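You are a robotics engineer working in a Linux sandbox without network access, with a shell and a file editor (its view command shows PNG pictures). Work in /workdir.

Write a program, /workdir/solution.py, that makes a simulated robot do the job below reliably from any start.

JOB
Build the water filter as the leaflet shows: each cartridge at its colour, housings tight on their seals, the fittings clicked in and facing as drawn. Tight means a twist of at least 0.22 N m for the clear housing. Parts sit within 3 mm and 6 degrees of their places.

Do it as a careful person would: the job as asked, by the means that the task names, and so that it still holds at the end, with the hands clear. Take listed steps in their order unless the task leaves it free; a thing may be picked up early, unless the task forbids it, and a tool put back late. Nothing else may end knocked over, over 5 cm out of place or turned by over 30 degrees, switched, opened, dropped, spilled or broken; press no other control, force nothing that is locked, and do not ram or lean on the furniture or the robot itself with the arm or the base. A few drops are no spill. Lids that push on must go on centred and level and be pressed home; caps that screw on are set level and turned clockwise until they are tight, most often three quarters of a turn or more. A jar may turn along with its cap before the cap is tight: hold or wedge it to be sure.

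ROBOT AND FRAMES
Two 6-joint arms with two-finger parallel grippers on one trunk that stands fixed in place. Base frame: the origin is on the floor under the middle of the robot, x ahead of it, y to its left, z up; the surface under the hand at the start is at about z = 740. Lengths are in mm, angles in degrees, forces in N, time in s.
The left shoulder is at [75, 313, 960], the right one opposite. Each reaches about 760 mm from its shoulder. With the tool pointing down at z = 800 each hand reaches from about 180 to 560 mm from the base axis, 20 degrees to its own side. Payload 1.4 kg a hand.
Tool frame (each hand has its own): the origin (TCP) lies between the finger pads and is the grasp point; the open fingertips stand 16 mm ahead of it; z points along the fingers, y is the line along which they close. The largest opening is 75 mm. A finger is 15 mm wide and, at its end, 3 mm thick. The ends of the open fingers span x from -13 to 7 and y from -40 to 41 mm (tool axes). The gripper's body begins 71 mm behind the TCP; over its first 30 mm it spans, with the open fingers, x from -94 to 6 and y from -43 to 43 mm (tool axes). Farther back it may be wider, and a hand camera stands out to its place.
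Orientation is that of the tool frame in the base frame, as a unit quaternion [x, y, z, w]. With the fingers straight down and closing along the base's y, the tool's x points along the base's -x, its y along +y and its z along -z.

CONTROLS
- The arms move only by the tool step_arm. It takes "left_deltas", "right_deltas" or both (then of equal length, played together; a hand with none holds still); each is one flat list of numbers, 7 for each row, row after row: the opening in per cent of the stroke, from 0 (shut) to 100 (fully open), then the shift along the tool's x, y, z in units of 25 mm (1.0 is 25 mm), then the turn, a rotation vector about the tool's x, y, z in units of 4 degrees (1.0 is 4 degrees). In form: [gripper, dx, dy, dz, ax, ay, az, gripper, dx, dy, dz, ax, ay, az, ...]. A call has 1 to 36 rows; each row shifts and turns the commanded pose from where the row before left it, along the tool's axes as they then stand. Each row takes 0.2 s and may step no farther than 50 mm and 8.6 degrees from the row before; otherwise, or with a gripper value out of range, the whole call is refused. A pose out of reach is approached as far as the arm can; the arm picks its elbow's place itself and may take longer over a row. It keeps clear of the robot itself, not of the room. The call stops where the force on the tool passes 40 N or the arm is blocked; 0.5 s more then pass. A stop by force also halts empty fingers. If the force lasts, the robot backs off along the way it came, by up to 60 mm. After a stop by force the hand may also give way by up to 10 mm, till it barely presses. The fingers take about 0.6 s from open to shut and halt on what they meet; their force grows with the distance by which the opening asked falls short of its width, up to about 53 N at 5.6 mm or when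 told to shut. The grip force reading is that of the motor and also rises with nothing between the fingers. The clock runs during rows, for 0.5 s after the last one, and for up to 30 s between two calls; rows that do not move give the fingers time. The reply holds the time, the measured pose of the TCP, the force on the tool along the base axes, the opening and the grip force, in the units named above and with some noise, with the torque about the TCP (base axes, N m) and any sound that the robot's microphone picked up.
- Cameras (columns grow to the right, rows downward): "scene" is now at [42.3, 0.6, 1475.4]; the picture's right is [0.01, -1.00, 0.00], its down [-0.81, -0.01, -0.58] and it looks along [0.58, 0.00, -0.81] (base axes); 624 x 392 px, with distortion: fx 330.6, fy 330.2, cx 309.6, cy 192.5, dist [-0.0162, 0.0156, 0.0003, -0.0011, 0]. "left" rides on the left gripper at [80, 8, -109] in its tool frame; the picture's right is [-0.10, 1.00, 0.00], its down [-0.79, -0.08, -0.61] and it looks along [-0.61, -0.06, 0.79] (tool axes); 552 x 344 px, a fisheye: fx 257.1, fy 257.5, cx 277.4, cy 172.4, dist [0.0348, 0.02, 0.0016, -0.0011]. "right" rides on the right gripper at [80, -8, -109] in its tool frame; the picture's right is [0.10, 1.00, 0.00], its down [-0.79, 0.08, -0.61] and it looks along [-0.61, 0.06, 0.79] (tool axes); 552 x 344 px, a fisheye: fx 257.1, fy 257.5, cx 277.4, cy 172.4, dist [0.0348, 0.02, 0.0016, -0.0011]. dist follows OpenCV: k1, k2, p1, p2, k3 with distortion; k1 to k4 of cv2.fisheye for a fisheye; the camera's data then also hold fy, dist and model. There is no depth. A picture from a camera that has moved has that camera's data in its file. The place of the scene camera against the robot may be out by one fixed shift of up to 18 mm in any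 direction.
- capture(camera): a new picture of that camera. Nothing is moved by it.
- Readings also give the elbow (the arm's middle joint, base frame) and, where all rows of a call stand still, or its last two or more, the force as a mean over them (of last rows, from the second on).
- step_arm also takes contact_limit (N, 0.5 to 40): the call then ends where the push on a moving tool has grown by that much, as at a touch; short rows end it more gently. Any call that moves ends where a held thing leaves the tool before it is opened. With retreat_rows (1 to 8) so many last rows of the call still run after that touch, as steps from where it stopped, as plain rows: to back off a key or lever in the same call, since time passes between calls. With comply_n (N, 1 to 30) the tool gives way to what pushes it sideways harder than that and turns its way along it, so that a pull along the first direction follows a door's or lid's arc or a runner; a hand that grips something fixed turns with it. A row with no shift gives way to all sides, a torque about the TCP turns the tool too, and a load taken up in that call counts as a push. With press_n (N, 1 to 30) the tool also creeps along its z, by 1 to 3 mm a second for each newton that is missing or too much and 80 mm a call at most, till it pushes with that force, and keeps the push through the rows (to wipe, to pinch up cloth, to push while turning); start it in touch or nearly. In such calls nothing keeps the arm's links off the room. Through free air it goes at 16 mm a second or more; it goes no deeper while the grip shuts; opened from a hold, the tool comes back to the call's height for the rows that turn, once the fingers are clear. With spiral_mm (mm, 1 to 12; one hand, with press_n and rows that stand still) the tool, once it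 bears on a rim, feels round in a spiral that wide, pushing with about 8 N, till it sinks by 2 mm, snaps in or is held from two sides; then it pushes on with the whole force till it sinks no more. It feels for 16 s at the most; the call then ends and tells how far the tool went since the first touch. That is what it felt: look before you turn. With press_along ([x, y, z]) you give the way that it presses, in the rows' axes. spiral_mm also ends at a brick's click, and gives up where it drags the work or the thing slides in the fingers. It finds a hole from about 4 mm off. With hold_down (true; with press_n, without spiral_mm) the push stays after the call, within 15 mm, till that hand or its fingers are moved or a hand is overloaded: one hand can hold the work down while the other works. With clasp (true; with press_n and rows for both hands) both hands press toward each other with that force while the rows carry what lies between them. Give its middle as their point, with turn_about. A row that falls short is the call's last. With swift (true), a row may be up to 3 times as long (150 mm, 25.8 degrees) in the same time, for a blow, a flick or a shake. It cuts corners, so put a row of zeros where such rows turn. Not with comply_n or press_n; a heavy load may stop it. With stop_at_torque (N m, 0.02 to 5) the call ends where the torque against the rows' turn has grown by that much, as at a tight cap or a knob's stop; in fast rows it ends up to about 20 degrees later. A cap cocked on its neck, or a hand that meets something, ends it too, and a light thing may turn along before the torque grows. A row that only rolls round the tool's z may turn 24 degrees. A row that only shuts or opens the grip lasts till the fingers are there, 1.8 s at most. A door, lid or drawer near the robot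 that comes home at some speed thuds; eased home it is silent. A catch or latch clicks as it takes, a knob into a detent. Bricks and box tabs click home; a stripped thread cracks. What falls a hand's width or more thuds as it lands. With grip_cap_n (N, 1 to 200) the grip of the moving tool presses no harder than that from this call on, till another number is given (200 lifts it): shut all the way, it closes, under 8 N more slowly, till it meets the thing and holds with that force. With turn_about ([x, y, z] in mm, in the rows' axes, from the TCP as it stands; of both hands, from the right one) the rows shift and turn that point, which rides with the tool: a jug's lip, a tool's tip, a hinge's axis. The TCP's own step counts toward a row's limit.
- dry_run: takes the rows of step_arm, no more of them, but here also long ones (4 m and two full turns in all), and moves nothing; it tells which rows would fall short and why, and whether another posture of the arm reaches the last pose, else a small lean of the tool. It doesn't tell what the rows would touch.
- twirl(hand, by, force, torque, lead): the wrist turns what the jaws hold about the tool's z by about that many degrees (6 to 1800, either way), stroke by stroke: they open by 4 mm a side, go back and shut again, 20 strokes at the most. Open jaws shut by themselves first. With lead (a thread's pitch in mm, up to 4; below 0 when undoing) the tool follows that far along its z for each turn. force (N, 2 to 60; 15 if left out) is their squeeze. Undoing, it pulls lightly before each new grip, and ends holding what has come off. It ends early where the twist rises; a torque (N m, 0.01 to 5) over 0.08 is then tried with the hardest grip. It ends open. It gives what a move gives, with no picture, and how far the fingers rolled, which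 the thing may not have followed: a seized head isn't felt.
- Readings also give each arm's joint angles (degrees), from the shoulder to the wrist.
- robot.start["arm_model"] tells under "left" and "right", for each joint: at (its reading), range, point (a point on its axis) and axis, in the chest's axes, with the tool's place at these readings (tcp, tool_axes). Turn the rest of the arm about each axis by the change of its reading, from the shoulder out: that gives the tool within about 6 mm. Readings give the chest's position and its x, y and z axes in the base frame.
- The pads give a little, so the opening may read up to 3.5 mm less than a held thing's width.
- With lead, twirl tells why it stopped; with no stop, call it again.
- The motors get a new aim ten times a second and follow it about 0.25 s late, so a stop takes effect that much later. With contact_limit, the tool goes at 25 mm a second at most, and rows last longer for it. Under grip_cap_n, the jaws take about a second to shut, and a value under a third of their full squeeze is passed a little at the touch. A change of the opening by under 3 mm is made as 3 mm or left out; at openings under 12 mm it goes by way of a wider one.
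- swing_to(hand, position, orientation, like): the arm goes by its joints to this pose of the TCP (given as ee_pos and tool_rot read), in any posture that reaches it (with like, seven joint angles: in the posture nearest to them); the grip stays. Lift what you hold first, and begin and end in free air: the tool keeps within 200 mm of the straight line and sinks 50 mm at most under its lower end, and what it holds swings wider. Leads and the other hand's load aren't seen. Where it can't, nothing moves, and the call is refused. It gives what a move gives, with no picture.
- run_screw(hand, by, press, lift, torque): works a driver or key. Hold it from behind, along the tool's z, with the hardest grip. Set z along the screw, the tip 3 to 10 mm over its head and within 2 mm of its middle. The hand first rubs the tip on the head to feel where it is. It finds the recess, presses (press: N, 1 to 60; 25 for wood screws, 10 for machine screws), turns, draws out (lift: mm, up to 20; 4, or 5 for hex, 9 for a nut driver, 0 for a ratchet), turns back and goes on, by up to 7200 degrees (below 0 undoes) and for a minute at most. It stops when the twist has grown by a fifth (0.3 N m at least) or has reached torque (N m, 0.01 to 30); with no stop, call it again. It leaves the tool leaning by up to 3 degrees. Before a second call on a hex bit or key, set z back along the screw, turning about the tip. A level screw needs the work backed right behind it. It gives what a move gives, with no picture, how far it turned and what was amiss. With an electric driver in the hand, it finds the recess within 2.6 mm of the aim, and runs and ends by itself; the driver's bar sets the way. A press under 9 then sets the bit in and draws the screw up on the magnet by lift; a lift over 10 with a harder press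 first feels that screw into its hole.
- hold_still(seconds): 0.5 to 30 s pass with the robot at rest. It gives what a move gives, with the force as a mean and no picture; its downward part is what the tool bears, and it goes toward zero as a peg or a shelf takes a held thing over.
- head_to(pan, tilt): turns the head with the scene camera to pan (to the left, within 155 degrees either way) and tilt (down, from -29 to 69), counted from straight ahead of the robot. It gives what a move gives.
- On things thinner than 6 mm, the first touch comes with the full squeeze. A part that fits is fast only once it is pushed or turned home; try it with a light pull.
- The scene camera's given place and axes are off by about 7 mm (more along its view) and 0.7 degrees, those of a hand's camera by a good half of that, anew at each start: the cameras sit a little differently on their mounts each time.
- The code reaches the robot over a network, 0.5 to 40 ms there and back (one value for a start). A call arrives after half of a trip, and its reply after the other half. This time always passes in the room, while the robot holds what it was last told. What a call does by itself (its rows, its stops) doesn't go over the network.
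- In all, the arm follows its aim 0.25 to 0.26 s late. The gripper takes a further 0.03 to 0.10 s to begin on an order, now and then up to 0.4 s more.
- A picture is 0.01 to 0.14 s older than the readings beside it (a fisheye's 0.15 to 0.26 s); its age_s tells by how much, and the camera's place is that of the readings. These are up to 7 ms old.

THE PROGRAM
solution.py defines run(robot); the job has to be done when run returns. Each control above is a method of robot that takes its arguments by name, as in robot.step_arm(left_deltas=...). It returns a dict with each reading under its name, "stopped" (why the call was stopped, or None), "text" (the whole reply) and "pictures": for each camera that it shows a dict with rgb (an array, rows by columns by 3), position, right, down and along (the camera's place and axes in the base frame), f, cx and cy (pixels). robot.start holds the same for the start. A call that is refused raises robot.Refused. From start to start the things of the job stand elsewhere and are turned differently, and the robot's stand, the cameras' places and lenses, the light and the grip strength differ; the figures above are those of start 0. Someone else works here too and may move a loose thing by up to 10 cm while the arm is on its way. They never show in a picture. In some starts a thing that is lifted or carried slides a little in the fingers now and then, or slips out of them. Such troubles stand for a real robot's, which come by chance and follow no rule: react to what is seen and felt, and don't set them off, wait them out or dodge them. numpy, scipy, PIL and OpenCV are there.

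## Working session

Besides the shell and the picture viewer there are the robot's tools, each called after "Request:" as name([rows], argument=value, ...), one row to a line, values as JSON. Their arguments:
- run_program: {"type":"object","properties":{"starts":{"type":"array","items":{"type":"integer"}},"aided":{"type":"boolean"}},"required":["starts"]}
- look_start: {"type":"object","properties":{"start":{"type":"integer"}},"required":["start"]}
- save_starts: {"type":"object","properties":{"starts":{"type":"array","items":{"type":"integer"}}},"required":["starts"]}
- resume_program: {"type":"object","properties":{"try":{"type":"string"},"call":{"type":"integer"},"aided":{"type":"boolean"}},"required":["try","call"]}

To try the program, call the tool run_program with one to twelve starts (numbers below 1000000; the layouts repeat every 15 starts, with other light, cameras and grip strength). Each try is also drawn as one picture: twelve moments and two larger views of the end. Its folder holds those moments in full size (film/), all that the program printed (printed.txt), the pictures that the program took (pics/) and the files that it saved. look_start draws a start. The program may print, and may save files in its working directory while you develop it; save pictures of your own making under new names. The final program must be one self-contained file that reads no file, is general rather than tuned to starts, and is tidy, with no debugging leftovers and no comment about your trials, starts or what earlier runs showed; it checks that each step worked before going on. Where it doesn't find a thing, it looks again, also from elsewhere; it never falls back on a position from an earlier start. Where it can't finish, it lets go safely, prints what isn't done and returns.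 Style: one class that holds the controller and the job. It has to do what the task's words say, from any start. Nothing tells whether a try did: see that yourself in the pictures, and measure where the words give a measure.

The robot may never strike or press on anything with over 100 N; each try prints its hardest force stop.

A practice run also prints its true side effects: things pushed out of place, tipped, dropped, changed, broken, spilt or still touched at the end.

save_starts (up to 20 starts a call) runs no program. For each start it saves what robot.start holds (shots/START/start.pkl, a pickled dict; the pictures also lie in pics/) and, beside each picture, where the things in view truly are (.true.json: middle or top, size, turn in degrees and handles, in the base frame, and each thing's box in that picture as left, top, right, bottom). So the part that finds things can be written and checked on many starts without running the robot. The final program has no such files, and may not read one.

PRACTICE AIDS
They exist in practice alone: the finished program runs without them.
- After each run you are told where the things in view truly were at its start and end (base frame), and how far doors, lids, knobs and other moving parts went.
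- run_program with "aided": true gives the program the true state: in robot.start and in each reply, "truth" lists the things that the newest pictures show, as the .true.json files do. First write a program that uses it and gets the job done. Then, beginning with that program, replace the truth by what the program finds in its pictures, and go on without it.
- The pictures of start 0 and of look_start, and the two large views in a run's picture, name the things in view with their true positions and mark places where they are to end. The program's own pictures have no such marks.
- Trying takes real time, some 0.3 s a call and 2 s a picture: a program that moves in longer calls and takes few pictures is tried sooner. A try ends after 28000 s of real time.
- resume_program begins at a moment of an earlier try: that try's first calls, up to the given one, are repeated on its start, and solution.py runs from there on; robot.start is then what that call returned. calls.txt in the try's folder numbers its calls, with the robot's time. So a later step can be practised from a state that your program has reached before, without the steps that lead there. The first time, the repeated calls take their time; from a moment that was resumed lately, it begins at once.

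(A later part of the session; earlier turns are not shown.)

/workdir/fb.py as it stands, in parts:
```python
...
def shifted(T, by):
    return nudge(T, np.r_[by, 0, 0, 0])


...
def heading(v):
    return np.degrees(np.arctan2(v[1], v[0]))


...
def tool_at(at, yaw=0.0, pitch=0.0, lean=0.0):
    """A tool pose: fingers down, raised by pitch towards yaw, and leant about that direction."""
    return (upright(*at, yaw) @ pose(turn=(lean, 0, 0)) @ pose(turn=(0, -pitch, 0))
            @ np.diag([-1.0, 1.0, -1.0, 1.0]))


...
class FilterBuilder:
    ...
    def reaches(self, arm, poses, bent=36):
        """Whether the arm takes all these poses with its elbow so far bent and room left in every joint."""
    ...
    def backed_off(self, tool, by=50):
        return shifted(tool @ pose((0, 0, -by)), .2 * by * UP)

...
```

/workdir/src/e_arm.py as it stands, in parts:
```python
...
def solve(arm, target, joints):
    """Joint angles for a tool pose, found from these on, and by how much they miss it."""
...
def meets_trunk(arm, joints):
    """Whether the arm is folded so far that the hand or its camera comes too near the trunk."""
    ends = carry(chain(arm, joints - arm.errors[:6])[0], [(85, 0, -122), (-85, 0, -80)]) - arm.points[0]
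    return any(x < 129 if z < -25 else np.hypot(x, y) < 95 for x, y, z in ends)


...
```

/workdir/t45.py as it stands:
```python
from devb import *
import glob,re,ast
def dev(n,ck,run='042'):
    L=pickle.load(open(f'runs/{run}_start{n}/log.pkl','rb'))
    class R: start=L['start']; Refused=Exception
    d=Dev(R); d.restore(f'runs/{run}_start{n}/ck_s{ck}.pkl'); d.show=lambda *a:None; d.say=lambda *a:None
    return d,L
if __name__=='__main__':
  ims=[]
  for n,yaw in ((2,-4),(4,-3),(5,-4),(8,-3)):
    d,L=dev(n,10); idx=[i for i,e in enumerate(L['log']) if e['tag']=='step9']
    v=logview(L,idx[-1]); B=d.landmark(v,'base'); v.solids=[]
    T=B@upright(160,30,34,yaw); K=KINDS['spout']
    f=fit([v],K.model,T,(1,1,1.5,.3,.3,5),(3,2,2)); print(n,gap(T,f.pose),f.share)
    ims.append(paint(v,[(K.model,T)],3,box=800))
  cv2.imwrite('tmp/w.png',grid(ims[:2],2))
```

```bash
cd /workdir && cat > t59.py <<'E'
from t45 import *
d,L=dev(17,12,'044'); arm=d.arms['left']; print(arm.points[0])
for lean in (35,30):
  for x,y in ((300,80),(280,150),(260,200),(330,150),(330,0),(250,100)):
    az=heading((x,y)-arm.points[0,:2]); row=[]
    for turn in range(-120,121,15):
        tool=tool_at((x,y,757),az+turn,-lean); poses=[d.backed_off(tool),tool,shifted(tool,40*UP)]
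        j,m=solve(arm.true,tool,np.array([0,35,80,20,90,0.]))
        row.append('Y' if d.reaches(arm,poses,45) else 't' if m<.5 and meets_trunk(arm,j) else '.')
    print(lean,x,y,round(az),''.join(row[:8]),row[8],''.join(row[9:]), solve(arm.true,tool_at((x,y,757),az,-lean),np.array([0,35,80,20,90,0.])))
E
python t59.py
```

```text
[ 60.  299.9 919.1]
35 300 80 -42 t.YYY... . ...YYYYY (array([42.81, 72.71, 57.35, 85.36, 89.52, -0.01]), np.float64(0.0040287665474553315))
35 280 150 -34 ttYYYYYY Y YYYYYYYY (array([34.59, 59.9 , 84.89, 70.67, 89.57,  0.03]), np.float64(0.01996305016926099))
35 260 200 -27 ttYYYYYY Y YYYYYYYY (array([26.85, 53.21, 99.87, 62.43, 89.63,  0.07]), np.float64(0.017478001292670308))
35 330 150 -29 YYYYYY.. . ..YYYYYY (array([29.31, 68.43, 66.58, 80.49, 89.63,  0.02]), np.float64(0.0005454808489839778))
35 330 0 -48 .YYY.... . ....YYYY (array([48.28, 96.59,  2.  , 88.  , 89.5 , -0.03]), np.float64(86.5825211024266))
35 250 100 -46 ttttYYY. . .YYYYYYY (array([46.81, 61.6 , 81.02, 72.77, 89.47,  0.02]), np.float64(0.00031402483970234345))
30 300 80 -42 t.YYYY.. . ..YYYYYY (array([42.81, 66.71, 66.23, 77.47, 89.52,  0.03]), np.float64(0.0007229462105924949))
30 280 150 -34 ttYYYYYY Y YYYYYYYY (array([34.59, 55.1 , 90.92, 64.44, 89.57,  0.07]), np.float64(0.005439962567202881))
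30 260 200 -27 ttYYYYYY Y YYYYYYYY (array([ 26.85,  48.61, 105.1 ,  56.8 ,  89.63,   0.1 ]), np.float64(0.0031240795554092126))
30 330 150 -29 YYYYYYY. . .YYYYYYY (array([29.31, 62.99, 74.23, 73.28, 89.64,  0.05]), np.float64(0.014375442347438825))
30 330 0 -48 .YYY.... . ....YYYY (array([48.28, 96.06,  2.  , 88.  , 89.5 ,  0.  ]), np.float64(67.0485849819627))
30 250 100 -46 ttttYYYY Y YYYYYYYY (array([46.81, 56.69, 87.34, 66.35, 89.47,  0.06]), np.float64(0.01847923074584771))
```

```bash
cd /workdir; ls; ls src; wc -l src/*.py; cat build.sh
```

```text
__pycache__
ba.py
build.sh
bund.py
dbg.py
dev2.py
devb.py
devlib.py
fb.py
geo.py
kin.py
mdl.py
mock.py
mont.py
off.py
out.txt
pics
plot.py
runs
shots
solution.py
src
start0
t1.py
t10.py
t11.py
t12.py
t13.py
t14.py
t15.py
t16.py
t17.py
t2.py
t20.py
t21.py
t22.py
t23.py
t24.py
t25.py
t26.py
t27.py
t28.py
t29.py
t3.py
t30.py
t31.py
t32.py
t33.py
t34.py
t35.py
t36.py
t4.py
t40.py
t41.py
t42.py
t43.py
t44.py
t45.py
t46.py
t47.py
t48.py
t49.py
t5.py
t50.py
t51.py
t52.py
t53.py
t54.py
t55.py
t56.py
t57.py
t58.py
t59.py
t6.py
t7.py
t8.py
t9.py
tmp
vis.py
a_geo.py
b_shape.py
c_parts.py
d_vision.py
e_arm.py
m_class.py
n_job.py
   86 src/a_geo.py
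  106 src/b_shape.py
  142 src/c_parts.py
  156 src/d_vision.py
  180 src/e_arm.py
  307 src/m_class.py
  615 src/n_job.py
 1592 total
#!/bin/bash
cd /workdir; cat src/[a-z]_*.py > fb.py
```

```bash
cd /workdir; cat src/a_geo.py src/b_shape.py src/c_parts.py
```

```text
"""Builds the three-stage water filter with two arms, guided by the cameras.

Lengths are in mm, angles in degrees, forces in N and torques in N m. Poses are
4 x 4 matrices. Things are found by fitting models of their outlines to the
edges in a picture; the arms are calibrated against the filter base.
"""
from contextlib import suppress
from itertools import product
from types import SimpleNamespace as Record

import cv2
import numpy as np
from scipy import ndimage
from scipy.spatial.transform import Rotation

# ---------------------------------------------------------------- geometry

UP = np.array([0.0, 0.0, 1.0])


def unit(v):
    v = np.asarray(v, float)
    return v / (np.linalg.norm(v, axis=-1, keepdims=True) + 1e-12)


def pose(at=(0, 0, 0), turn=(0, 0, 0)):
    """The pose with this place and this rotation vector."""
    T = np.eye(4)
    T[:3, :3] = cv2.Rodrigues(np.radians(np.asarray(turn, float)))[0]
    T[:3, 3] = at
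    return T


def upright(x, y, z, yaw=0.0):
    return pose((x, y, z), (0, 0, yaw))


def inverse(T):
    return np.linalg.inv(T)


def carry(T, points):
    return np.asarray(points, float) @ T[:3, :3].T + T[:3, 3]


def nudge(T, step):
    """T shifted by step[:3] and turned about its own origin by step[3:], in the outer axes."""
    out = pose(turn=step[3:]) @ T
    out[:3, 3] = T[:3, 3] + step[:3]
    return out


def shifted(T, by):
    return nudge(T, np.r_[by, 0, 0, 0])


def gap(A, B):
    """The step for which nudge(A, step) is B."""
    turn = Rotation.from_matrix(B[:3, :3] @ A[:3, :3].T).as_rotvec()
    return np.r_[B[:3, 3] - A[:3, 3], np.degrees(turn)]


def heading(v):
    return np.degrees(np.arctan2(v[1], v[0]))


def wrap(angle, period=360.0):
    return (angle + period / 2) % period - period / 2


def tilt(T):
    return np.degrees(np.arccos(np.clip(T[2, 2], -1, 1)))


def tool_at(at, yaw=0.0, pitch=0.0, lean=0.0):
    """A tool pose: fingers down, raised by pitch towards yaw, and leant about that direction."""
    return (upright(*at, yaw) @ pose(turn=(lean, 0, 0)) @ pose(turn=(0, -pitch, 0))
            @ np.diag([-1.0, 1.0, -1.0, 1.0]))


def between(A, B, step=25.0, turn=5.0):
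    """Evenly spaced poses from just after A up to B."""
    d = gap(A, B)
    n = int(max(1, np.ceil(np.linalg.norm(d[:3]) / step), np.ceil(np.linalg.norm(d[3:]) / turn)))
    return [nudge(A, d * i / n) for i in range(1, n + 1)]


# ---------------------------------------------------------------- outline models
#
# A model is a table with one row for each bit of outline: a point, its tangent, the
# direction in which the edge faces, the radius by which it is rounded, how nearly the
# outline's normal must agree with that direction to be seen, and a colour cue. A cue
# weighs the step of log(r, g, b) from the outside to the inside; "any" takes its size.

CUES = {"any": (0, 0, 0), "bright": (.33, .33, .33), "dark": (-.33, -.33, -.33),
        "blue": (-.6, 0, .6), "orange": (.6, 0, -.6), "red": (1, -1.4, .4),
        "ungreen": (1.3, -1.5, .2)}
CUE_WEIGHTS = np.array(list(CUES.values()), np.float32)


def bits(points, tangent, facing, radius, limit, cue, both_ways=True):
    n = len(points)
    rows = np.c_[points, np.broadcast_to(unit(tangent), (n, 3)), np.broadcast_to(unit(facing), (n, 3)),
                 np.tile([radius, limit, list(CUES).index(cue)], (n, 1))]
    if not both_ways:
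        return rows
    back = rows.copy()
    back[:, 3:6] *= -1
    return np.r_[rows, back]


def spaced(a, b, n):
    return np.asarray(a, float) + np.outer((np.arange(n) + .5) / n, np.subtract(b, a))


def spokes(n):
    a = (np.arange(n) + .5) * 2 * np.pi / n
    return np.c_[np.cos(a), np.sin(a), 0 * a]


def rim(z, r, side, cue, n=36, fillet=0.0):
    """The upper (side 1) or lower (side -1) rim of a cylinder, where it is an outline."""
    d = spokes(n)
    return bits((r - fillet) * d + (z - side * fillet) * UP, np.cross(UP, d), d + side * UP, fillet, .72, cue)


def ring(z, r, cue, n=24, facing=0):
    """A circle drawn on a face; with facing 1 or -1, only its half nearer to that side of the view."""
    d = spokes(n)
    return bits(r * d + z * UP, np.cross(UP, d), d + .6 * facing * UP, 0, .55 if facing else -2, cue, False)


def tube(a, b, r, cue, n):
    return bits(spaced(a, b, n), np.subtract(b, a), UP, r, -2, cue)


def wall(z0, z1, r, cue, n):
    return tube(z0 * UP, z1 * UP, r, cue, n)


def cylinder(z0, z1, r, cue, n=36, fillet=0.0):
    sides = max(1, int(round((z1 - z0) * n / (2 * np.pi * r) / 1.5)))
    return np.r_[rim(z1, r, 1, cue, n, fillet), rim(z0, r, -1, cue, n), wall(z0 + 1, z1 - 1 - fillet, r, cue, sides)]


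def hoop(z, outer, inner, thickness, cue, n=40):
    """A flat ring with rounded edges."""
    d, r = spokes(n), thickness / 2
    return np.concatenate([bits(radius * d + z * UP, np.cross(UP, d), side * d, r, 0, cue)
                           for radius, side in ((outer - r, 1), (inner + r, -1))])


def bend(z, r, tube_radius, cue):
    """An arc of straight tubes that rises from the z axis and comes down at x = 2 r."""
    a = np.radians(np.arange(180, -31, -30))
    corners = np.c_[r + r * np.cos(a), 0 * a, z + r * np.sin(a)]
    return np.concatenate([tube(p, q, tube_radius, cue, 3) for p, q in zip(corners, corners[1:])])


def sides_of(a, b, z):
    corners = np.array([[-a, -b, z], [a, -b, z], [a, b, z], [-a, b, z]], float)
    return zip(corners, np.roll(corners, -1, 0))


def patch(z, a, b, cue):
    return np.concatenate([bits(spaced(p, q, int(np.linalg.norm(q - p) / 4)), q - p, UP, 0, -2, cue, False)
                           for p, q in sides_of(a, b, z)])


def slab(z, a, b, side, fillet, cue):
    return np.concatenate([bits(spaced(p, q, int(np.linalg.norm(q - p) / 8)), q - p,
                                np.cross(unit(q - p), UP) + side * UP, fillet, .72, cue)
                           for p, q in sides_of(a - fillet, b - fillet, z - side * fillet)])


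def put(T, *models):
    """The models joined and moved by T."""
    rows = np.concatenate(models)
    return np.c_[carry(T, rows[:, :3]), rows[:, 3:6] @ T[:3, :3].T, rows[:, 6:9] @ T[:3, :3].T, rows[:, 9:]]


def stand(T, solids):
    """Upright cylinders (x, y, z0, z1, r) that stand for those of a thing at T."""
    out = []
    for x, y, z0, z1, r in solids:
        ends = carry(T, [(x, y, z0), (x, y, z1)])
        if tilt(T) < 45:
            out.append((*ends[:, :2].mean(0), *np.sort(ends[:, 2]), r))
        else:
            out += [(x, y, z - r, z + r, r) for x, y, z in spaced(*ends, 1 + int((z1 - z0) / r / 2))]
    return out


# ---------------------------------------------------------------- the kit
#
# A part's frame has its origin in the middle of its lower end and z along its axis. Like
# the base's, its x points to the right and its y to the back when it faces as drawn.

TABLE = 740.0
DECK, NECK_TOP, SOCKET_TOP = 32.0, 46.0, 46.6
NECKS = (-85.0, 0.0, 85.0)
SOCKETS = {"elbow": (-160, 30), "gauge": (-160, -28), "spout": (160, 30), "wheel": (160, -28)}

BASE = np.concatenate([
    slab(DECK, 190.2, 55, 1, 4.2, "ungreen"), slab(3.8, 190.2, 55, -1, 4.2, "ungreen"),
    put(pose((0, -42.5, 0)), patch(DECK, 17.7, 5.9, "dark")),
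    put(pose((85, -42.5, 0)), patch(DECK, 17.8, 6.3, "orange")),
    *(put(pose((x, 0, 0)), cylinder(NECK_TOP, 60, 6.1, "blue", 15, 3.7), ring(44.3, 22, "bright", 27, -1))
      for x in NECKS),
    *(put(pose((*SOCKETS[name], 0)), rim(DECK, 10.1, -1, "dark", 21), wall(33, 44, 10.1, "dark", 4),
          ring(SOCKET_TOP, 4.8, "dark", 12)) for name in ("elbow", "gauge", "spout")),
    put(pose((*SOCKETS["wheel"], 0)), wall(49, 55, 3.8, "orange", 3), ring(45.5, 11.4, "dark", 23, -1))])

BASE_SOLIDS = [*((x, 0, DECK, top, r) for x in NECKS for top, r in ((NECK_TOP, 22), (60, 6))),
               *((x, y, DECK, SOCKET_TOP, 10) for x, y in SOCKETS.values()), (*SOCKETS["wheel"], DECK, 57, 4)]

# The base and each hand's board of parts: half their length and width, and their height.
SIZES = {"base": (190, 55, DECK), "left": (120, 135, 12), "right": (120, 110, 12)}
FIXTURES = {name: BASE if name == "base" else np.r_[slab(z, a, b, 1, 2, "orange"), slab(0, a, b, -1, 2, "orange")]
            for name, (a, b, z) in SIZES.items()}
CALIBRATION_VIEWS = (  # the thing (None: the hand's board), x on it, distance, yaw, pitch and lean for the left hand
    ("base", -20, 330, -20, 15, 0), ("base", -70, 230, 0, 15, 0), ("base", -30, 230, -45, 25, 0),
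    ("base", 60, 230, -45, 40, 0), ("base", 30, 240, -20, 35, 0), ("base", 0, 260, -20, 25, -15),
    ("base", 0, 260, -30, 20, 20), ("base", 0, 330, -10, 40, 0),
    (None, 0, 360, 30, 25, 0), (None, 0, 380, 0, 30, 0), (None, 0, 360, -35, 20, 0), (None, 0, 370, 0, 10, 0))


def cartridge(cue, radius):
    model = np.r_[rim(100, radius, 1, cue, fillet=1.5), rim(0, radius, -1, cue, fillet=2), wall(3, 97, radius, cue, 20)]
    return dict(model=model, hand="left", rest=12, grip=(0, 0, 78), squeeze=25, width=37, gape=62, entry=14, hop=4,
                pitches=(40, 45, 35, 50, 55), solids=[(0, 0, 0, 100, 19)])


def stem(cue):
    return np.r_[wall(1, 10, 4.8, cue, 3), rim(.6, 4.8, -1, cue, 14)]


# For each kind of part: its outline, and that of the stem which shows only in the hand; the hand
# that takes it and its height at rest over the table; the point to grip, how far the pads' middle
# stays short of it, the width there, the opening beforehand and the force; the hand's pitches in
# the order of preference; the height over its seat at which it begins to go on, the step for
# feeling about there and the pushes that ease it on; its bulk as upright cylinders; the angles
# about its x axis at which it may lie after a fall.
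ACROSS, FRONT = pose(turn=(0, -90, 0)), pose(turn=(90, 0, 0))
USUAL = dict(round=True, clicks=False, stem=BASE[:0], droop=0, depth=3, squeeze=200, weight=0, entry=12.6, hop=2,
             pushes=(2, 4), rolls=(-90,))
KINDS = {name: Record(**{**USUAL, "name": name, **facts}) for name, facts in {
    "seal": dict(
        model=hoop(2, 27.9, 22.7, 4, "red"),
        hand="left", rest=20, grip=(0, 0, 2), depth=9, width=56, gape=72, squeeze=6, pitches=(30, 20, 40, 50),
        entry=14, solids=[(0, 0, 0, 4, 28)], rolls=(-14,)),
    "white cartridge": cartridge("any", 19),
    "black cartridge": cartridge("dark", 18.6),
    "orange cartridge": cartridge("red", 18.8),
    "housing": dict(
        model=np.r_[rim(0, 27.2, -1, "blue", 48), wall(2, 9, 27.2, "blue", 3), wall(16, 105, 26, "any", 16),
                    ring(110.7, 26.4, "blue", 48, -1), rim(114, 26.4, 1, "blue", 48),
                    wall(119, 131, 16.4, "blue", 4), rim(132, 16.4, 1, "blue", 30), ring(132.8, 16, "any", 30, -1)],
        hand="right", rest=12, grip=(0, 0, 84), depth=4, width=52, gape=68, weight=1, pitches=(40, 45, 35, 50, 55),
        entry=104, hop=5, solids=[(0, 0, 0, 116, 27.5), (0, 0, 116, 134, 17)]),
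    "spout": dict(
        model=np.r_[rim(14.5, 9.1, -1, "any", 20), wall(16, 42, 9.1, "any", 8), ring(45, 9.1, "any", 20, -1),
                    wall(52, 112, 4.3, "any", 16), bend(114.3, 28, 4.3, "any")],
        stem=stem("any"), round=False, clicks=True, rolls=(-90, 90), droop=2.6,
        hand="right", rest=14, grip=(28, 0, 110), width=65, gape=75, pitches=(20, 25, 30),
        solids=[(0, 0, 0, 50, 9.5), (0, 0, 50, 125, 4), (12, 0, 122, 144, 9), (29, 0, 135, 148, 10),
                (46, 0, 122, 144, 9), (56, 0, 98, 125, 5)]),
    "elbow": dict(
        model=np.r_[rim(41.5, 9, 1, "any", 24), ring(41.5, 9, "any", 24, -1), wall(16, 40, 9, "any", 8),
                    rim(14.6, 9, -1, "any", 24),
                    put(pose((0, 0, 34.4)) @ ACROSS, wall(11, 21, 8, "any", 4), cylinder(22.5, 26, 5.7, "blue", 16))],
        stem=stem("any"), round=False, clicks=True, rolls=(-90, 90),
        hand="left", rest=14, grip=(-8.5, 0, 35), width=34, gape=50, pitches=(20, 30, 40),
        solids=[(0, 0, 0, 44, 9), (-17, 0, 26, 43, 9)]),
    "gauge": dict(
        model=np.r_[wall(15, 23, 8.3, "orange", 3), rim(14, 8.3, -1, "orange", 20),
                    put(pose((0, 0, 46)) @ FRONT, rim(-8.5, 19.5, -1, "dark"), wall(-7, 7, 19.5, "dark", 4),
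                        ring(8.8, 18.3, "bright", 36), ring(9.3, 1.7, "dark", 6))],
        stem=stem("orange"), round=False, clicks=True, rolls=(-90, 90),
        hand="left", rest=14, grip=(0, 0, 46), width=39, gape=56, pitches=(30, 20, 40),
        solids=[(0, 0, 0, 66, 10), (-11, 0, 30, 62, 10), (11, 0, 30, 62, 10)]),
    "wheel": dict(
        model=np.r_[rim(0, 10.5, -1, "blue", 24), wall(1, 12, 10.5, "blue", 3), rim(14, 16.2, -1, "blue"),
                    wall(15, 24, 16.2, "blue", 3), rim(25, 15.4, 1, "any"), ring(25, 15.4, "any", 36, -1)],
        clicks=True, hand="right", rest=12, grip=(0, 0, 19), depth=7, width=33, gape=54, pitches=(20, 30, 40),
        entry=11, pushes=(2, 4, 7, 10, 13, 16), solids=[(0, 0, 0, 25, 17)], rolls=(-67, 180)),
}.items()}
KNOB = Record(**{**vars(KINDS["housing"]), "grip": (0, 0, 129.5), "depth": 9, "width": 33, "gape": 56})

STEPS = [  # the leaflet's steps: what goes where on the base
    *(("seal", (x, 0, DECK)) for x in NECKS[::-1]),
    *((colour + " cartridge", (x, 0, NECK_TOP)) for colour, x in zip(("orange", "black", "white"), NECKS[::-1])),
    *(("housing", (x, 0, 42)) for x in NECKS),
    *((name, (*SOCKETS[name], z)) for name, z in (("spout", 34), ("elbow", 34), ("wheel", 46), ("gauge", 34)))]
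THREAD_DEPTH, THREAD_TURN, TIGHT_TORQUE = 6.0, 730.0, .35
HOPS = [(0, 0), (1, 0), (-1, 0), (0, 1), (0, -1), (2, 0), (-2, 0), (1, 1), (-1, -1), (1, -1), (-1, 1)]
TRIES = 8
HOLDER_TOP, HALF_ROOM = 26.0, 595.0
FREE_SPOTS = [(300, 80), (345, 110), (280, 0), (280, 150)]    # on the table before the base, for the left hand


def middle(kind):
    return kind.model[:, :3].mean(0)


def fallen(T):
    return tilt(T) > 8


def standing(kind, T):
    """The pose of a standing part once it is set straight in its holder."""
    T = T @ pose((0, 0, 7), (0, -kind.droop, 0)) @ pose((0, 0, -7))
    return upright(*T[:3, 3], heading(T[:3, 0]))


def lying(kind, x, y, ground, yaw, roll):
    """The pose of a part that lies on the ground with its middle over x, y."""
    _, _, _, length, radius = kind.solids[0]
    tipped = pose(turn=(roll, 0, 0))
    return upright(x, y, ground + np.abs(tipped[2, 1:3]) @ (radius, length / 2), yaw) @ tipped @ pose(-middle(kind))


def bulk(kind):
    """Points on a part's surface."""
    return np.concatenate([r * spokes(10) + (x, y, z) for x, y, z0, z1, r in kind.solids
                           for z in np.linspace(z0, z1, 2 + int((z1 - z0) / 30))])


def leeway(kind, T, shift, rise, tip, turn):
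    """The covariance of a part's pose, from the sigmas of its shifts and of its turns about its middle."""
    if not fallen(T):
        return np.array([shift, shift, rise, .5, .5, .01 if kind.round else turn])
    play = lever(T[:3, 3] - carry(T, middle(kind))) * (shift, shift, rise, tip, tip, turn)
    return play @ play.T
```

```bash
cd /workdir; cat src/d_vision.py src/e_arm.py
```

```text
# ---------------------------------------------------------------- pictures


def make_view(picture, camera, hidden=None):
    """A picture made ready for fitting; camera is its pose and hidden marks pixels to leave out."""
    rgb = picture["rgb"].astype(np.float32)
    return Record(lens=picture, camera=camera, solids=[], rgb=cv2.GaussianBlur(rgb, (0, 0), .7),
                  log=np.log(cv2.GaussianBlur(rgb, (0, 0), 1.0) + 12),
                  hidden=np.zeros(rgb.shape[:2], bool) if hidden is None else hidden)


def project(view, points):
    X = (np.asarray(points, float) - view.camera[:3, 3]) @ view.camera[:3, :3]
    lens, d = view.lens, view.lens["dist"]
    if lens["model"] == "fisheye":
        r = np.hypot(X[..., 0], X[..., 1]) + 1e-12
        a = np.arctan2(r, X[..., 2])
        s = a * a
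        k = a * (1 + s * (d[0] + s * (d[1] + s * (d[2] + s * d[3])))) / r
        x, y = X[..., 0] * k, X[..., 1] * k
    else:
        depth = np.maximum(X[..., 2], 1.0)
        a, b = X[..., 0] / depth, X[..., 1] / depth
        s = np.minimum(a * a + b * b, 4.0)
        k = 1 + s * (d[0] + s * (d[1] + s * d[4]))
        x = a * k + 2 * d[2] * a * b + d[3] * (s + 2 * a * a)
        y = b * k + 2 * d[3] * a * b + d[2] * (s + 2 * b * b)
    return np.stack([lens["f"] * x + lens["cx"], lens["fy"] * y + lens["cy"]], -1)


def sample(image, pixels):
    flat = pixels.reshape(-1, pixels.shape[-2], 2).astype(np.float32)
    out = cv2.remap(image, flat, None, cv2.INTER_LINEAR, borderMode=cv2.BORDER_REPLICATE)
    return out.reshape(pixels.shape[:-1] + image.shape[2:])


def in_sight(view, pixels):
    height, width = view.hidden.shape
    u, v = np.round(pixels[..., 0]).astype(int), np.round(pixels[..., 1]).astype(int)
    inside = (u > 4) & (u < width - 5) & (v > 4) & (v < height - 5)
    return inside & ~view.hidden[np.clip(v, 0, height - 1), np.clip(u, 0, width - 1)]


def unblocked(view, points):
    """Which points no upright cylinder (x, y, z0, z1, r) of the view's solids covers; its own outline shows."""
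    eye = view.camera[:3, 3]
    ray = points - eye
    free = np.ones(len(points), bool)
    fall = np.where(np.abs(ray[:, 2]) < 1e-6, 1e-6, ray[:, 2])
    for x, y, z0, z1, r in view.solids:
        span = np.clip(np.sort([(z0 + .5 - eye[2]) / fall, (z1 - .5 - eye[2]) / fall], axis=0), 0, 1)
        to_axis = np.array([x, y]) - eye[:2]
        near = np.clip(ray[:, :2] @ to_axis / (np.sum(ray[:, :2] ** 2, 1) + 1e-9), *span)
        free &= (span[1] <= span[0]) | (np.linalg.norm(near[:, None] * ray[:, :2] - to_axis, axis=1) > r - 1)
    return free


def contour(view, model, T):
    """The model's outline points at pose T, their normals and tangents, and which of them show."""
    rows = put(T, model)
    ray, tangent, radius = rows[:, :3] - view.camera[:3, 3], rows[:, 3:6], rows[:, 9:10]
    across = np.cross(ray, tangent)
    s = np.clip(radius / (np.linalg.norm(across, axis=1, keepdims=True) + 1e-9), 0, .9)
    back = -unit(ray - tangent * np.sum(ray * tangent, 1, keepdims=True))
    normal = unit(across) * np.sqrt(1 - s * s) + back * s
    shows = np.sum(normal * rows[:, 6:9], 1) > rows[:, 10]
    return rows[:, :3] + radius * normal, normal, tangent, shows


def on_picture(view, points, normal, tangent):
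    """Pixels of outline points, and the outward directions there."""
    pixels = project(view, points)
    along = unit(project(view, points + .2 * tangent) - pixels)
    out = np.stack([along[..., 1], -along[..., 0]], -1)
    return pixels, out * np.sign(np.sum(out * (project(view, points + .2 * normal) - pixels), -1, keepdims=True))


def contrast(step, cue):
    """How well steps of log colour (points first) agree with the points' cues."""
    shape = (-1,) + (1,) * (step.ndim - 2)
    directed = np.sum(step * CUE_WEIGHTS[cue].reshape(shape + (3,)), -1)
    return np.where(cue.reshape(shape) == 0, .5 * np.linalg.norm(step, axis=-1), directed)


def find_edges(view, pixels, out, cue, reach):
    """Offset along out of the best edge within reach of each pixel, and its weight."""
    s = np.arange(-reach - 2, reach + 2.01, .5)
    line = pixels[:, None] + out[:, None] * s[:, None]
    side = 1.2 * np.c_[-out[:, 1], out[:, 0]][:, None]
    log, rgb = (sum(sample(image, line + k * side) for k in (-1, 0, 1)) / 3 for image in (view.log, view.rgb))
    s, rows = s[2:-2], np.arange(len(pixels))
    strength = contrast(log[:, :-4] - log[:, 4:], cue)
    merit = np.minimum(strength, .25 + .15 * strength) * np.exp(-.5 * (s / (1.2 * reach)) ** 2)
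    k = np.argmax(merit[:, 2:-2], 1) + 2
    colour = unit(rgb[rows, k - 2] - rgb[rows, k + 6 - (k + 6 >= rgb.shape[1]) * 2])
    slope = np.einsum("nkc,nc->nk", rgb[:, :-4] - rgb[:, 4:], colour)
    nearby = np.abs(np.arange(len(s)) - k[:, None]) <= 3
    j = np.clip(np.argmax(np.where(nearby, slope, -1e9), 1), 1, len(s) - 2)
    a, b, c = slope[rows, j - 1], slope[rows, j], slope[rows, j + 1]
    offset = s[j] + .5 * np.clip(.5 * (a - c) / np.minimum(a - 2 * b + c, -1e-6), -1, 1)
    peak = (b >= a) & (b >= c) & (b > 0)
    return offset, peak * np.clip((strength[rows, k] - .035) / .08, 0, 1)


def measure(view, model, T, reach):
    """The visible outline against the picture: offsets, weights and their slopes by nudges of T."""
    points, normal, tangent, shows = contour(view, model, T)
    pixels, out = on_picture(view, points, normal, tangent)
    rows = np.flatnonzero(shows & in_sight(view, pixels) & unblocked(view, points))
    points, pixels, out = points[rows], pixels[rows], out[rows]
    offset = weight = np.zeros(0)
    if len(rows):
        offset, weight = find_edges(view, pixels, out, model[rows, 11].astype(int), reach)
    G = np.stack([np.sum((project(view, points + .05 * e) - pixels) * out, 1) / .05 for e in np.eye(3)], 1)
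    return Record(rows=rows, pixels=pixels, out=out, offset=offset, weight=weight,
                  slopes=np.c_[G, np.radians(np.cross(points - T[:3, 3], G))])


def fit(views, model, T, spread, reaches=(6, 4, 3, 2, 2), expected=None):
    """Refines the pose T. spread tells how far it may be from the expected one (six sigmas or a covariance)."""
    expected = T if expected is None else expected
    spread = np.asarray(spread, float)
    prior = .5 * (np.diag(spread ** -2) if spread.ndim == 1 else np.linalg.inv(spread))
    for reach in reaches:
        seen = [measure(view, model, T, reach) for view in views]
        J, offset, weight = (np.concatenate([getattr(m, k) for m in seen]) for k in ("slopes", "offset", "weight"))
        step, drawn = np.zeros(6), prior @ gap(T, expected)
        for width in (.7, .6, .4, .3, .3):
            w = weight / (1 + ((offset - J @ step) / (width * reach)) ** 2) ** 2
            information = J.T @ (J * w[:, None])
            step = np.linalg.solve(information + prior, J.T @ (w * offset) + drawn)
        T = nudge(T, step)
    hits = np.sum(weight * np.exp(-.5 * ((offset - J @ step) / .7) ** 2))
    return Record(pose=T, hits=hits, share=hits / max(len(offset), 1), count=len(offset), information=information)


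def scan(view, model, poses, span, step, keep=5):
    """The best fitting of all level shifts, up to span, of these poses."""
    ticks = np.arange(-span, span + .1, step)
    grid = np.stack([*np.meshgrid(ticks, ticks), np.zeros((len(ticks),) * 2)], -1).reshape(-1, 3)
    image = cv2.GaussianBlur(view.log, (0, 0), 1.0)
    found = []
    for T in poses:
        points, normal, tangent, shows = contour(view, model, T)
        rows = np.flatnonzero(shows)
        rows = rows[np.linspace(0, len(rows) - 1, min(len(rows), 70)).astype(int)]
        out = on_picture(view, points[rows], normal[rows], tangent[rows])[1][:, None] * 2.0
        pixels = project(view, points[rows, None] + grid)
        agree = contrast(sample(image, pixels - out) - sample(image, pixels + out), model[rows, 11].astype(int))
        score = np.mean(in_sight(view, pixels) * np.clip(agree / .2, -.5, 1), 0).reshape(len(ticks), -1)
        peaks = np.flatnonzero(score == ndimage.maximum_filter(score, 5))
        found += [(score.flat[i], T, grid[i]) for i in peaks[np.argsort(-score.flat[peaks])[:keep]]]
    found.sort(key=lambda f: -f[0])
    return [shifted(T, by) for _, T, by in found[:keep]]


# ---------------------------------------------------------------- the arms

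JOINTS = [0, 1, 3, 4, 5, 6]
STIFFNESS = np.array([1.4, 1.4, 1.4, .175, .175, .175])    # motor torque for a degree of lag
FRICTION = np.array([.2, .8, .45, .5, .42, .25])           # lag of a moving joint
WRIST_LAG = 8.5                                            # with more, the arm counts as blocked
FLEX = .25                                                 # by how much a newton makes the tool read too low
BACKLASH = np.array([-.15, -.06, -.02, -.05, -.06, -.08])
USUAL_ERRORS = np.r_[np.zeros(12), 0, .07, .03, .25, .6, 0, 0, 0, 0, 0, -.9, 0]
ERROR_SPREAD = np.r_[2, 1.5, 1.5, 2.5, 2.5, 2.5, 4, 4, 4, .4, .4, .4,
                     .01, .05, .05, .25, .25, .01, 9, 4, 3, .4, .5, .5]
FINGERTIP = np.array([6.5, 0, 15])
FINGER_EDGE = np.array([[-41.75, 1.48, -27], [-6.33, -.2, 13.78], [6.51, 0, 14.96],
                        [6.68, 2.59, 14.72], [6.63, 7.38, -11.88], [6.93, 22.9, -50]])


def make_arm(start, hand):
    model, side = start["arm_model"][hand], 1 if hand == "left" else -1
    chest = np.array(start["chest position"])
    home = pose(model["tcp"] + chest)
    home[:3, :3] = Rotation.from_matrix(np.transpose(model["tool_axes"])).as_matrix()
    camera = pose((80, 8 * side, -109.5))
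    camera[:3, :3] = Rotation.from_matrix(np.transpose(
        [[-.0975 * side, .9952, 0], [-.7873, -.0772 * side, -.6117], [-.6088, -.0597 * side, .7911]])).as_matrix()
    zero = np.array(model["at"])[JOINTS]
    arm = Record(name=hand, side=side, zero=zero, limits=np.array(model["range"])[JOINTS], home=home,
                 points=np.array(model["point"])[JOINTS] + chest, axes=unit(np.array(model["axis"])[JOINTS]),
                 camera=camera, joints=zero.copy(), aim=zero.copy(), way=np.zeros(6),
                 opening=75.0, width=75.0, held=None)
    set_errors(arm, USUAL_ERRORS)
    return arm


def chain(arm, joints):
    """The tool's pose and the joints' points and axes."""
    T, points, axes = np.eye(4), np.zeros((6, 3)), np.zeros((6, 3))
    for i in range(6):
        points[i], axes[i] = carry(T, arm.points[i]), T[:3, :3] @ arm.axes[i]
        turn = pose(turn=arm.axes[i] * (joints[i] - arm.zero[i]))
        turn[:3, 3] = arm.points[i] - turn[:3, :3] @ arm.points[i]
        T = T @ turn
    return T @ arm.home, points, axes


def jacobian(arm, joints):
    """The tool's pose, and its nudge for a degree of each joint."""
    T, points, axes = chain(arm, joints)
    return T, np.c_[np.radians(np.cross(axes, T[:3, 3] - points)), axes].T


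def solve(arm, target, joints):
    """Joint angles for a tool pose, found from these on, and by how much they miss it."""
    scale = np.array([1, 1, 1, 3, 3, 3.0])
    for _ in range(40):
        T, J = jacobian(arm, joints)
        error, J = gap(T, target) * scale, J * scale[:, None]
        if np.linalg.norm(error) < .02:
            break
        step = np.linalg.solve(J.T @ J + .01 * np.eye(6), J.T @ error)
        joints = np.clip(joints + step * min(1, 20 / np.abs(step).max()), *arm.limits.T)
    return joints, np.linalg.norm(error)


def weight_torques(arm, joints):
    T, points, axes = chain(arm, joints)
    middles = np.r_[(points[1:4] + points[2:5]) / 2, [points[5], carry(T, (-35, 0, -85))]]
    weights = np.outer([1.3, 1.0, .4, .4, .7], -9.81 * UP)
    return np.array([np.sum(np.cross(middles - points[j], weights)[max(0, j - 1):], 0) @ axes[j] / 1000
                     for j in range(6)])


def pushing_lag(arm, joints, point, force):
    """The joints' lag with which the tool's point pushes down, leaning ahead where the wrist is too weak."""
    tool, J = jacobian(arm, joints)
    per_newton = np.degrees(lever(tool[:3, :3] @ point) @ J)[:3] / 1000 / STIFFNESS
    down, ahead = -force * per_newton[2], unit(tool[:3, 2] * (1, 1, 0)) @ per_newton
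    return down + ahead * max(0, down[3] - WRIST_LAG) / max(-ahead[3], .3)


def misreading(errors, torques, way):
    """True joint angles less the read ones."""
    return errors[:6] + errors[12:18] * torques + BACKLASH * way


def meets_trunk(arm, joints):
    """Whether the arm is folded so far that the hand or its camera comes too near the trunk."""
    ends = carry(chain(arm, joints - arm.errors[:6])[0], [(85, 0, -122), (-85, 0, -80)]) - arm.points[0]
    return any(x < 129 if z < -25 else np.hypot(x, y) < 95 for x, y, z in ends)


def finger_model(width):
    rows = []
    for side in (1, -1):
        edge = FINGER_EDGE * (1, side, 1) + (0, side * width / 2, 0)
        rows += [bits(spaced(a, b, n), (a - b) * side, UP, 0, -2, "dark", False)
                 for a, b, n in zip(edge, edge[1:], (16, 3, 1, 10, 14))]
    return np.concatenate(rows)


def gripper_cover(view, tool, width):
    """The pixels that the camera's own gripper covers."""
    finger = np.r_[FINGER_EDGE, [[7, 29, -58], [7, 20, -70], [-60, 2, -55], [7, 0, -60]]]
    body = np.array(list(product((-70, 7), (-48, 48), (-68, -100))), float)
    cover = np.zeros(view.hidden.shape, np.uint8)
    for corners in (finger + (0, width / 2, 0), finger * (1, -1, 1) - (0, width / 2, 0), body):
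        lines = np.concatenate([spaced(a, b, 8) for a in corners for b in corners])
        hull = cv2.convexHull(project(view, carry(tool, lines)).round().astype(np.int32))
        cv2.fillConvexPoly(cover, hull, 1)
    return cv2.dilate(cover, np.ones((7, 7), np.uint8)) > 0


def gripper_points(width):
    """Points on the surface of the hand, its camera and the wrist, in the tool's frame."""
    corners = [[-6.3, 0, 14], [6.6, 0, 15], [6.6, 2.6, 15], [6.6, 7.4, -12], [7, 23, -50], [7, 29, -58], [-45, 27, -58],
               [-92, 25, -58], [-92, 2, -48], [-60, 2, -40], [-42, 1.5, -27], [-6.3, 3, 14], [-30, 20, -45]]
    finger = np.concatenate([np.linspace(a, b, 4) for a, b in zip(corners, corners[1:])]) + (0, width / 2, 0)
    body = list(product(np.linspace(-94, 6, 6), np.linspace(-43, 43, 5), (-66, -90)))
    wrist = np.concatenate([32 * spokes(8) + (x, 0, z) for x, z in ((-43, -115), (-43, -150), (-43, -195), (-105, -145))])
    camera = np.r_[list(product((65, 100), (-21, 0, 21), (-105, -134))), spaced((-10, 0, -121), (65, 0, -121), 5)]
    return np.r_[finger, finger * (1, -1, 1), body, wrist, camera]


def set_errors(arm, errors):
    """errors: joint offsets, the camera's seat, extra flex and the arm's mounting, six numbers each."""
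    root = pose(arm.points[0])
    mounting = nudge(root, errors[18:]) @ inverse(root)
    arm.errors, arm.seat = errors, nudge(arm.camera, errors[6:12])
    arm.true = Record(zero=arm.zero, limits=arm.limits, home=mounting @ arm.home,
                      points=carry(mounting, arm.points), axes=arm.axes @ mounting[:3, :3].T)


def lever(offset):
    """Turns a nudge of a body about one point into the nudge of a point that far from it."""
    out = np.eye(6)
    out[:3, 3:] = np.radians(np.cross(np.eye(3), offset)).T
    return out


def sighting(arm, camera, found, thing):
    """What the fit of a thing on the table (or, with None, of the fingers) tells about the arm."""
    scatter = lever(found.pose[:3, 3] - camera[:3, 3]) * (np.repeat((.3, .1), 3) if thing else np.repeat((.1, .03), 3))
    noise = .25 * np.linalg.inv(found.information + 1e-4 * np.eye(6)) + scatter @ scatter.T
    return Record(arm=arm, joints=arm.joints, way=arm.way, torques=weight_torques(arm, arm.joints), thing=thing,
                  seen=inverse(camera) @ found.pose, camera=camera, pose=found.pose, misfit=0.0,
                  whiten=np.linalg.cholesky(np.linalg.inv(noise)).T)


def calibrate(arms, sightings, things):
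    """Fits the arms' errors and the things' poses on the table to the sightings."""
    of_arm = {arm.name: 24 * i for i, arm in enumerate(arms)}
    of_thing = {name: 24 * len(arms) + 3 * i for i, name in enumerate(things)}
    size = 24 * len(arms) + 3 * len(things) + 1
    for _ in range(4):
        table = next(iter(things.values()))[2, 3]
        H = np.diag(np.r_[np.tile(ERROR_SPREAD, len(arms)), np.tile((200, 200, 30), len(things)), 1.0] ** -2)
        b = H @ np.r_[np.ravel([USUAL_ERRORS - arm.errors for arm in arms]), np.zeros(3 * len(things)), TABLE - table]
        for s in sightings:
            arm, J, i = s.arm, np.zeros((6, size)), of_arm[s.arm.name]
            tool, thing = np.eye(4), np.eye(4)
            if s.thing:
                tool, by_joint = jacobian(arm.true, s.joints + misreading(arm.errors, s.torques, s.way))
                thing = things[s.thing]
                by_joint = lever(thing[:3, 3] - tool[:3, 3]) @ by_joint
                J[:, i:i + 6], J[:, i + 12:i + 18] = by_joint, by_joint * s.torques
                J[:, i + 18:i + 24] = lever(thing[:3, 3] - arm.true.points[0])
                J[[0, 1, 5, 2], [*range(of_thing[s.thing], of_thing[s.thing] + 3), -1]] = -1
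            camera = tool @ arm.seat
            J[:, i + 6:i + 12] = lever(thing[:3, 3] - camera[:3, 3]) @ np.kron(np.eye(2), tool[:3, :3])
            J, error = s.whiten @ J, s.whiten @ gap(camera @ s.seen, thing)
            s.misfit = np.linalg.norm(error)
            weight = 1 / np.sqrt(1 + (s.misfit / 4) ** 2)
            H, b = H + weight * J.T @ J, b + weight * J.T @ error
        step = np.linalg.solve(H, b)
        for arm in arms:
            set_errors(arm, arm.errors + step[of_arm[arm.name]:][:24])
        for name in things:
            x, y, yaw = step[of_thing[name]:][:3]
            things[name] = nudge(things[name], (x, y, step[-1], 0, 0, yaw))
```

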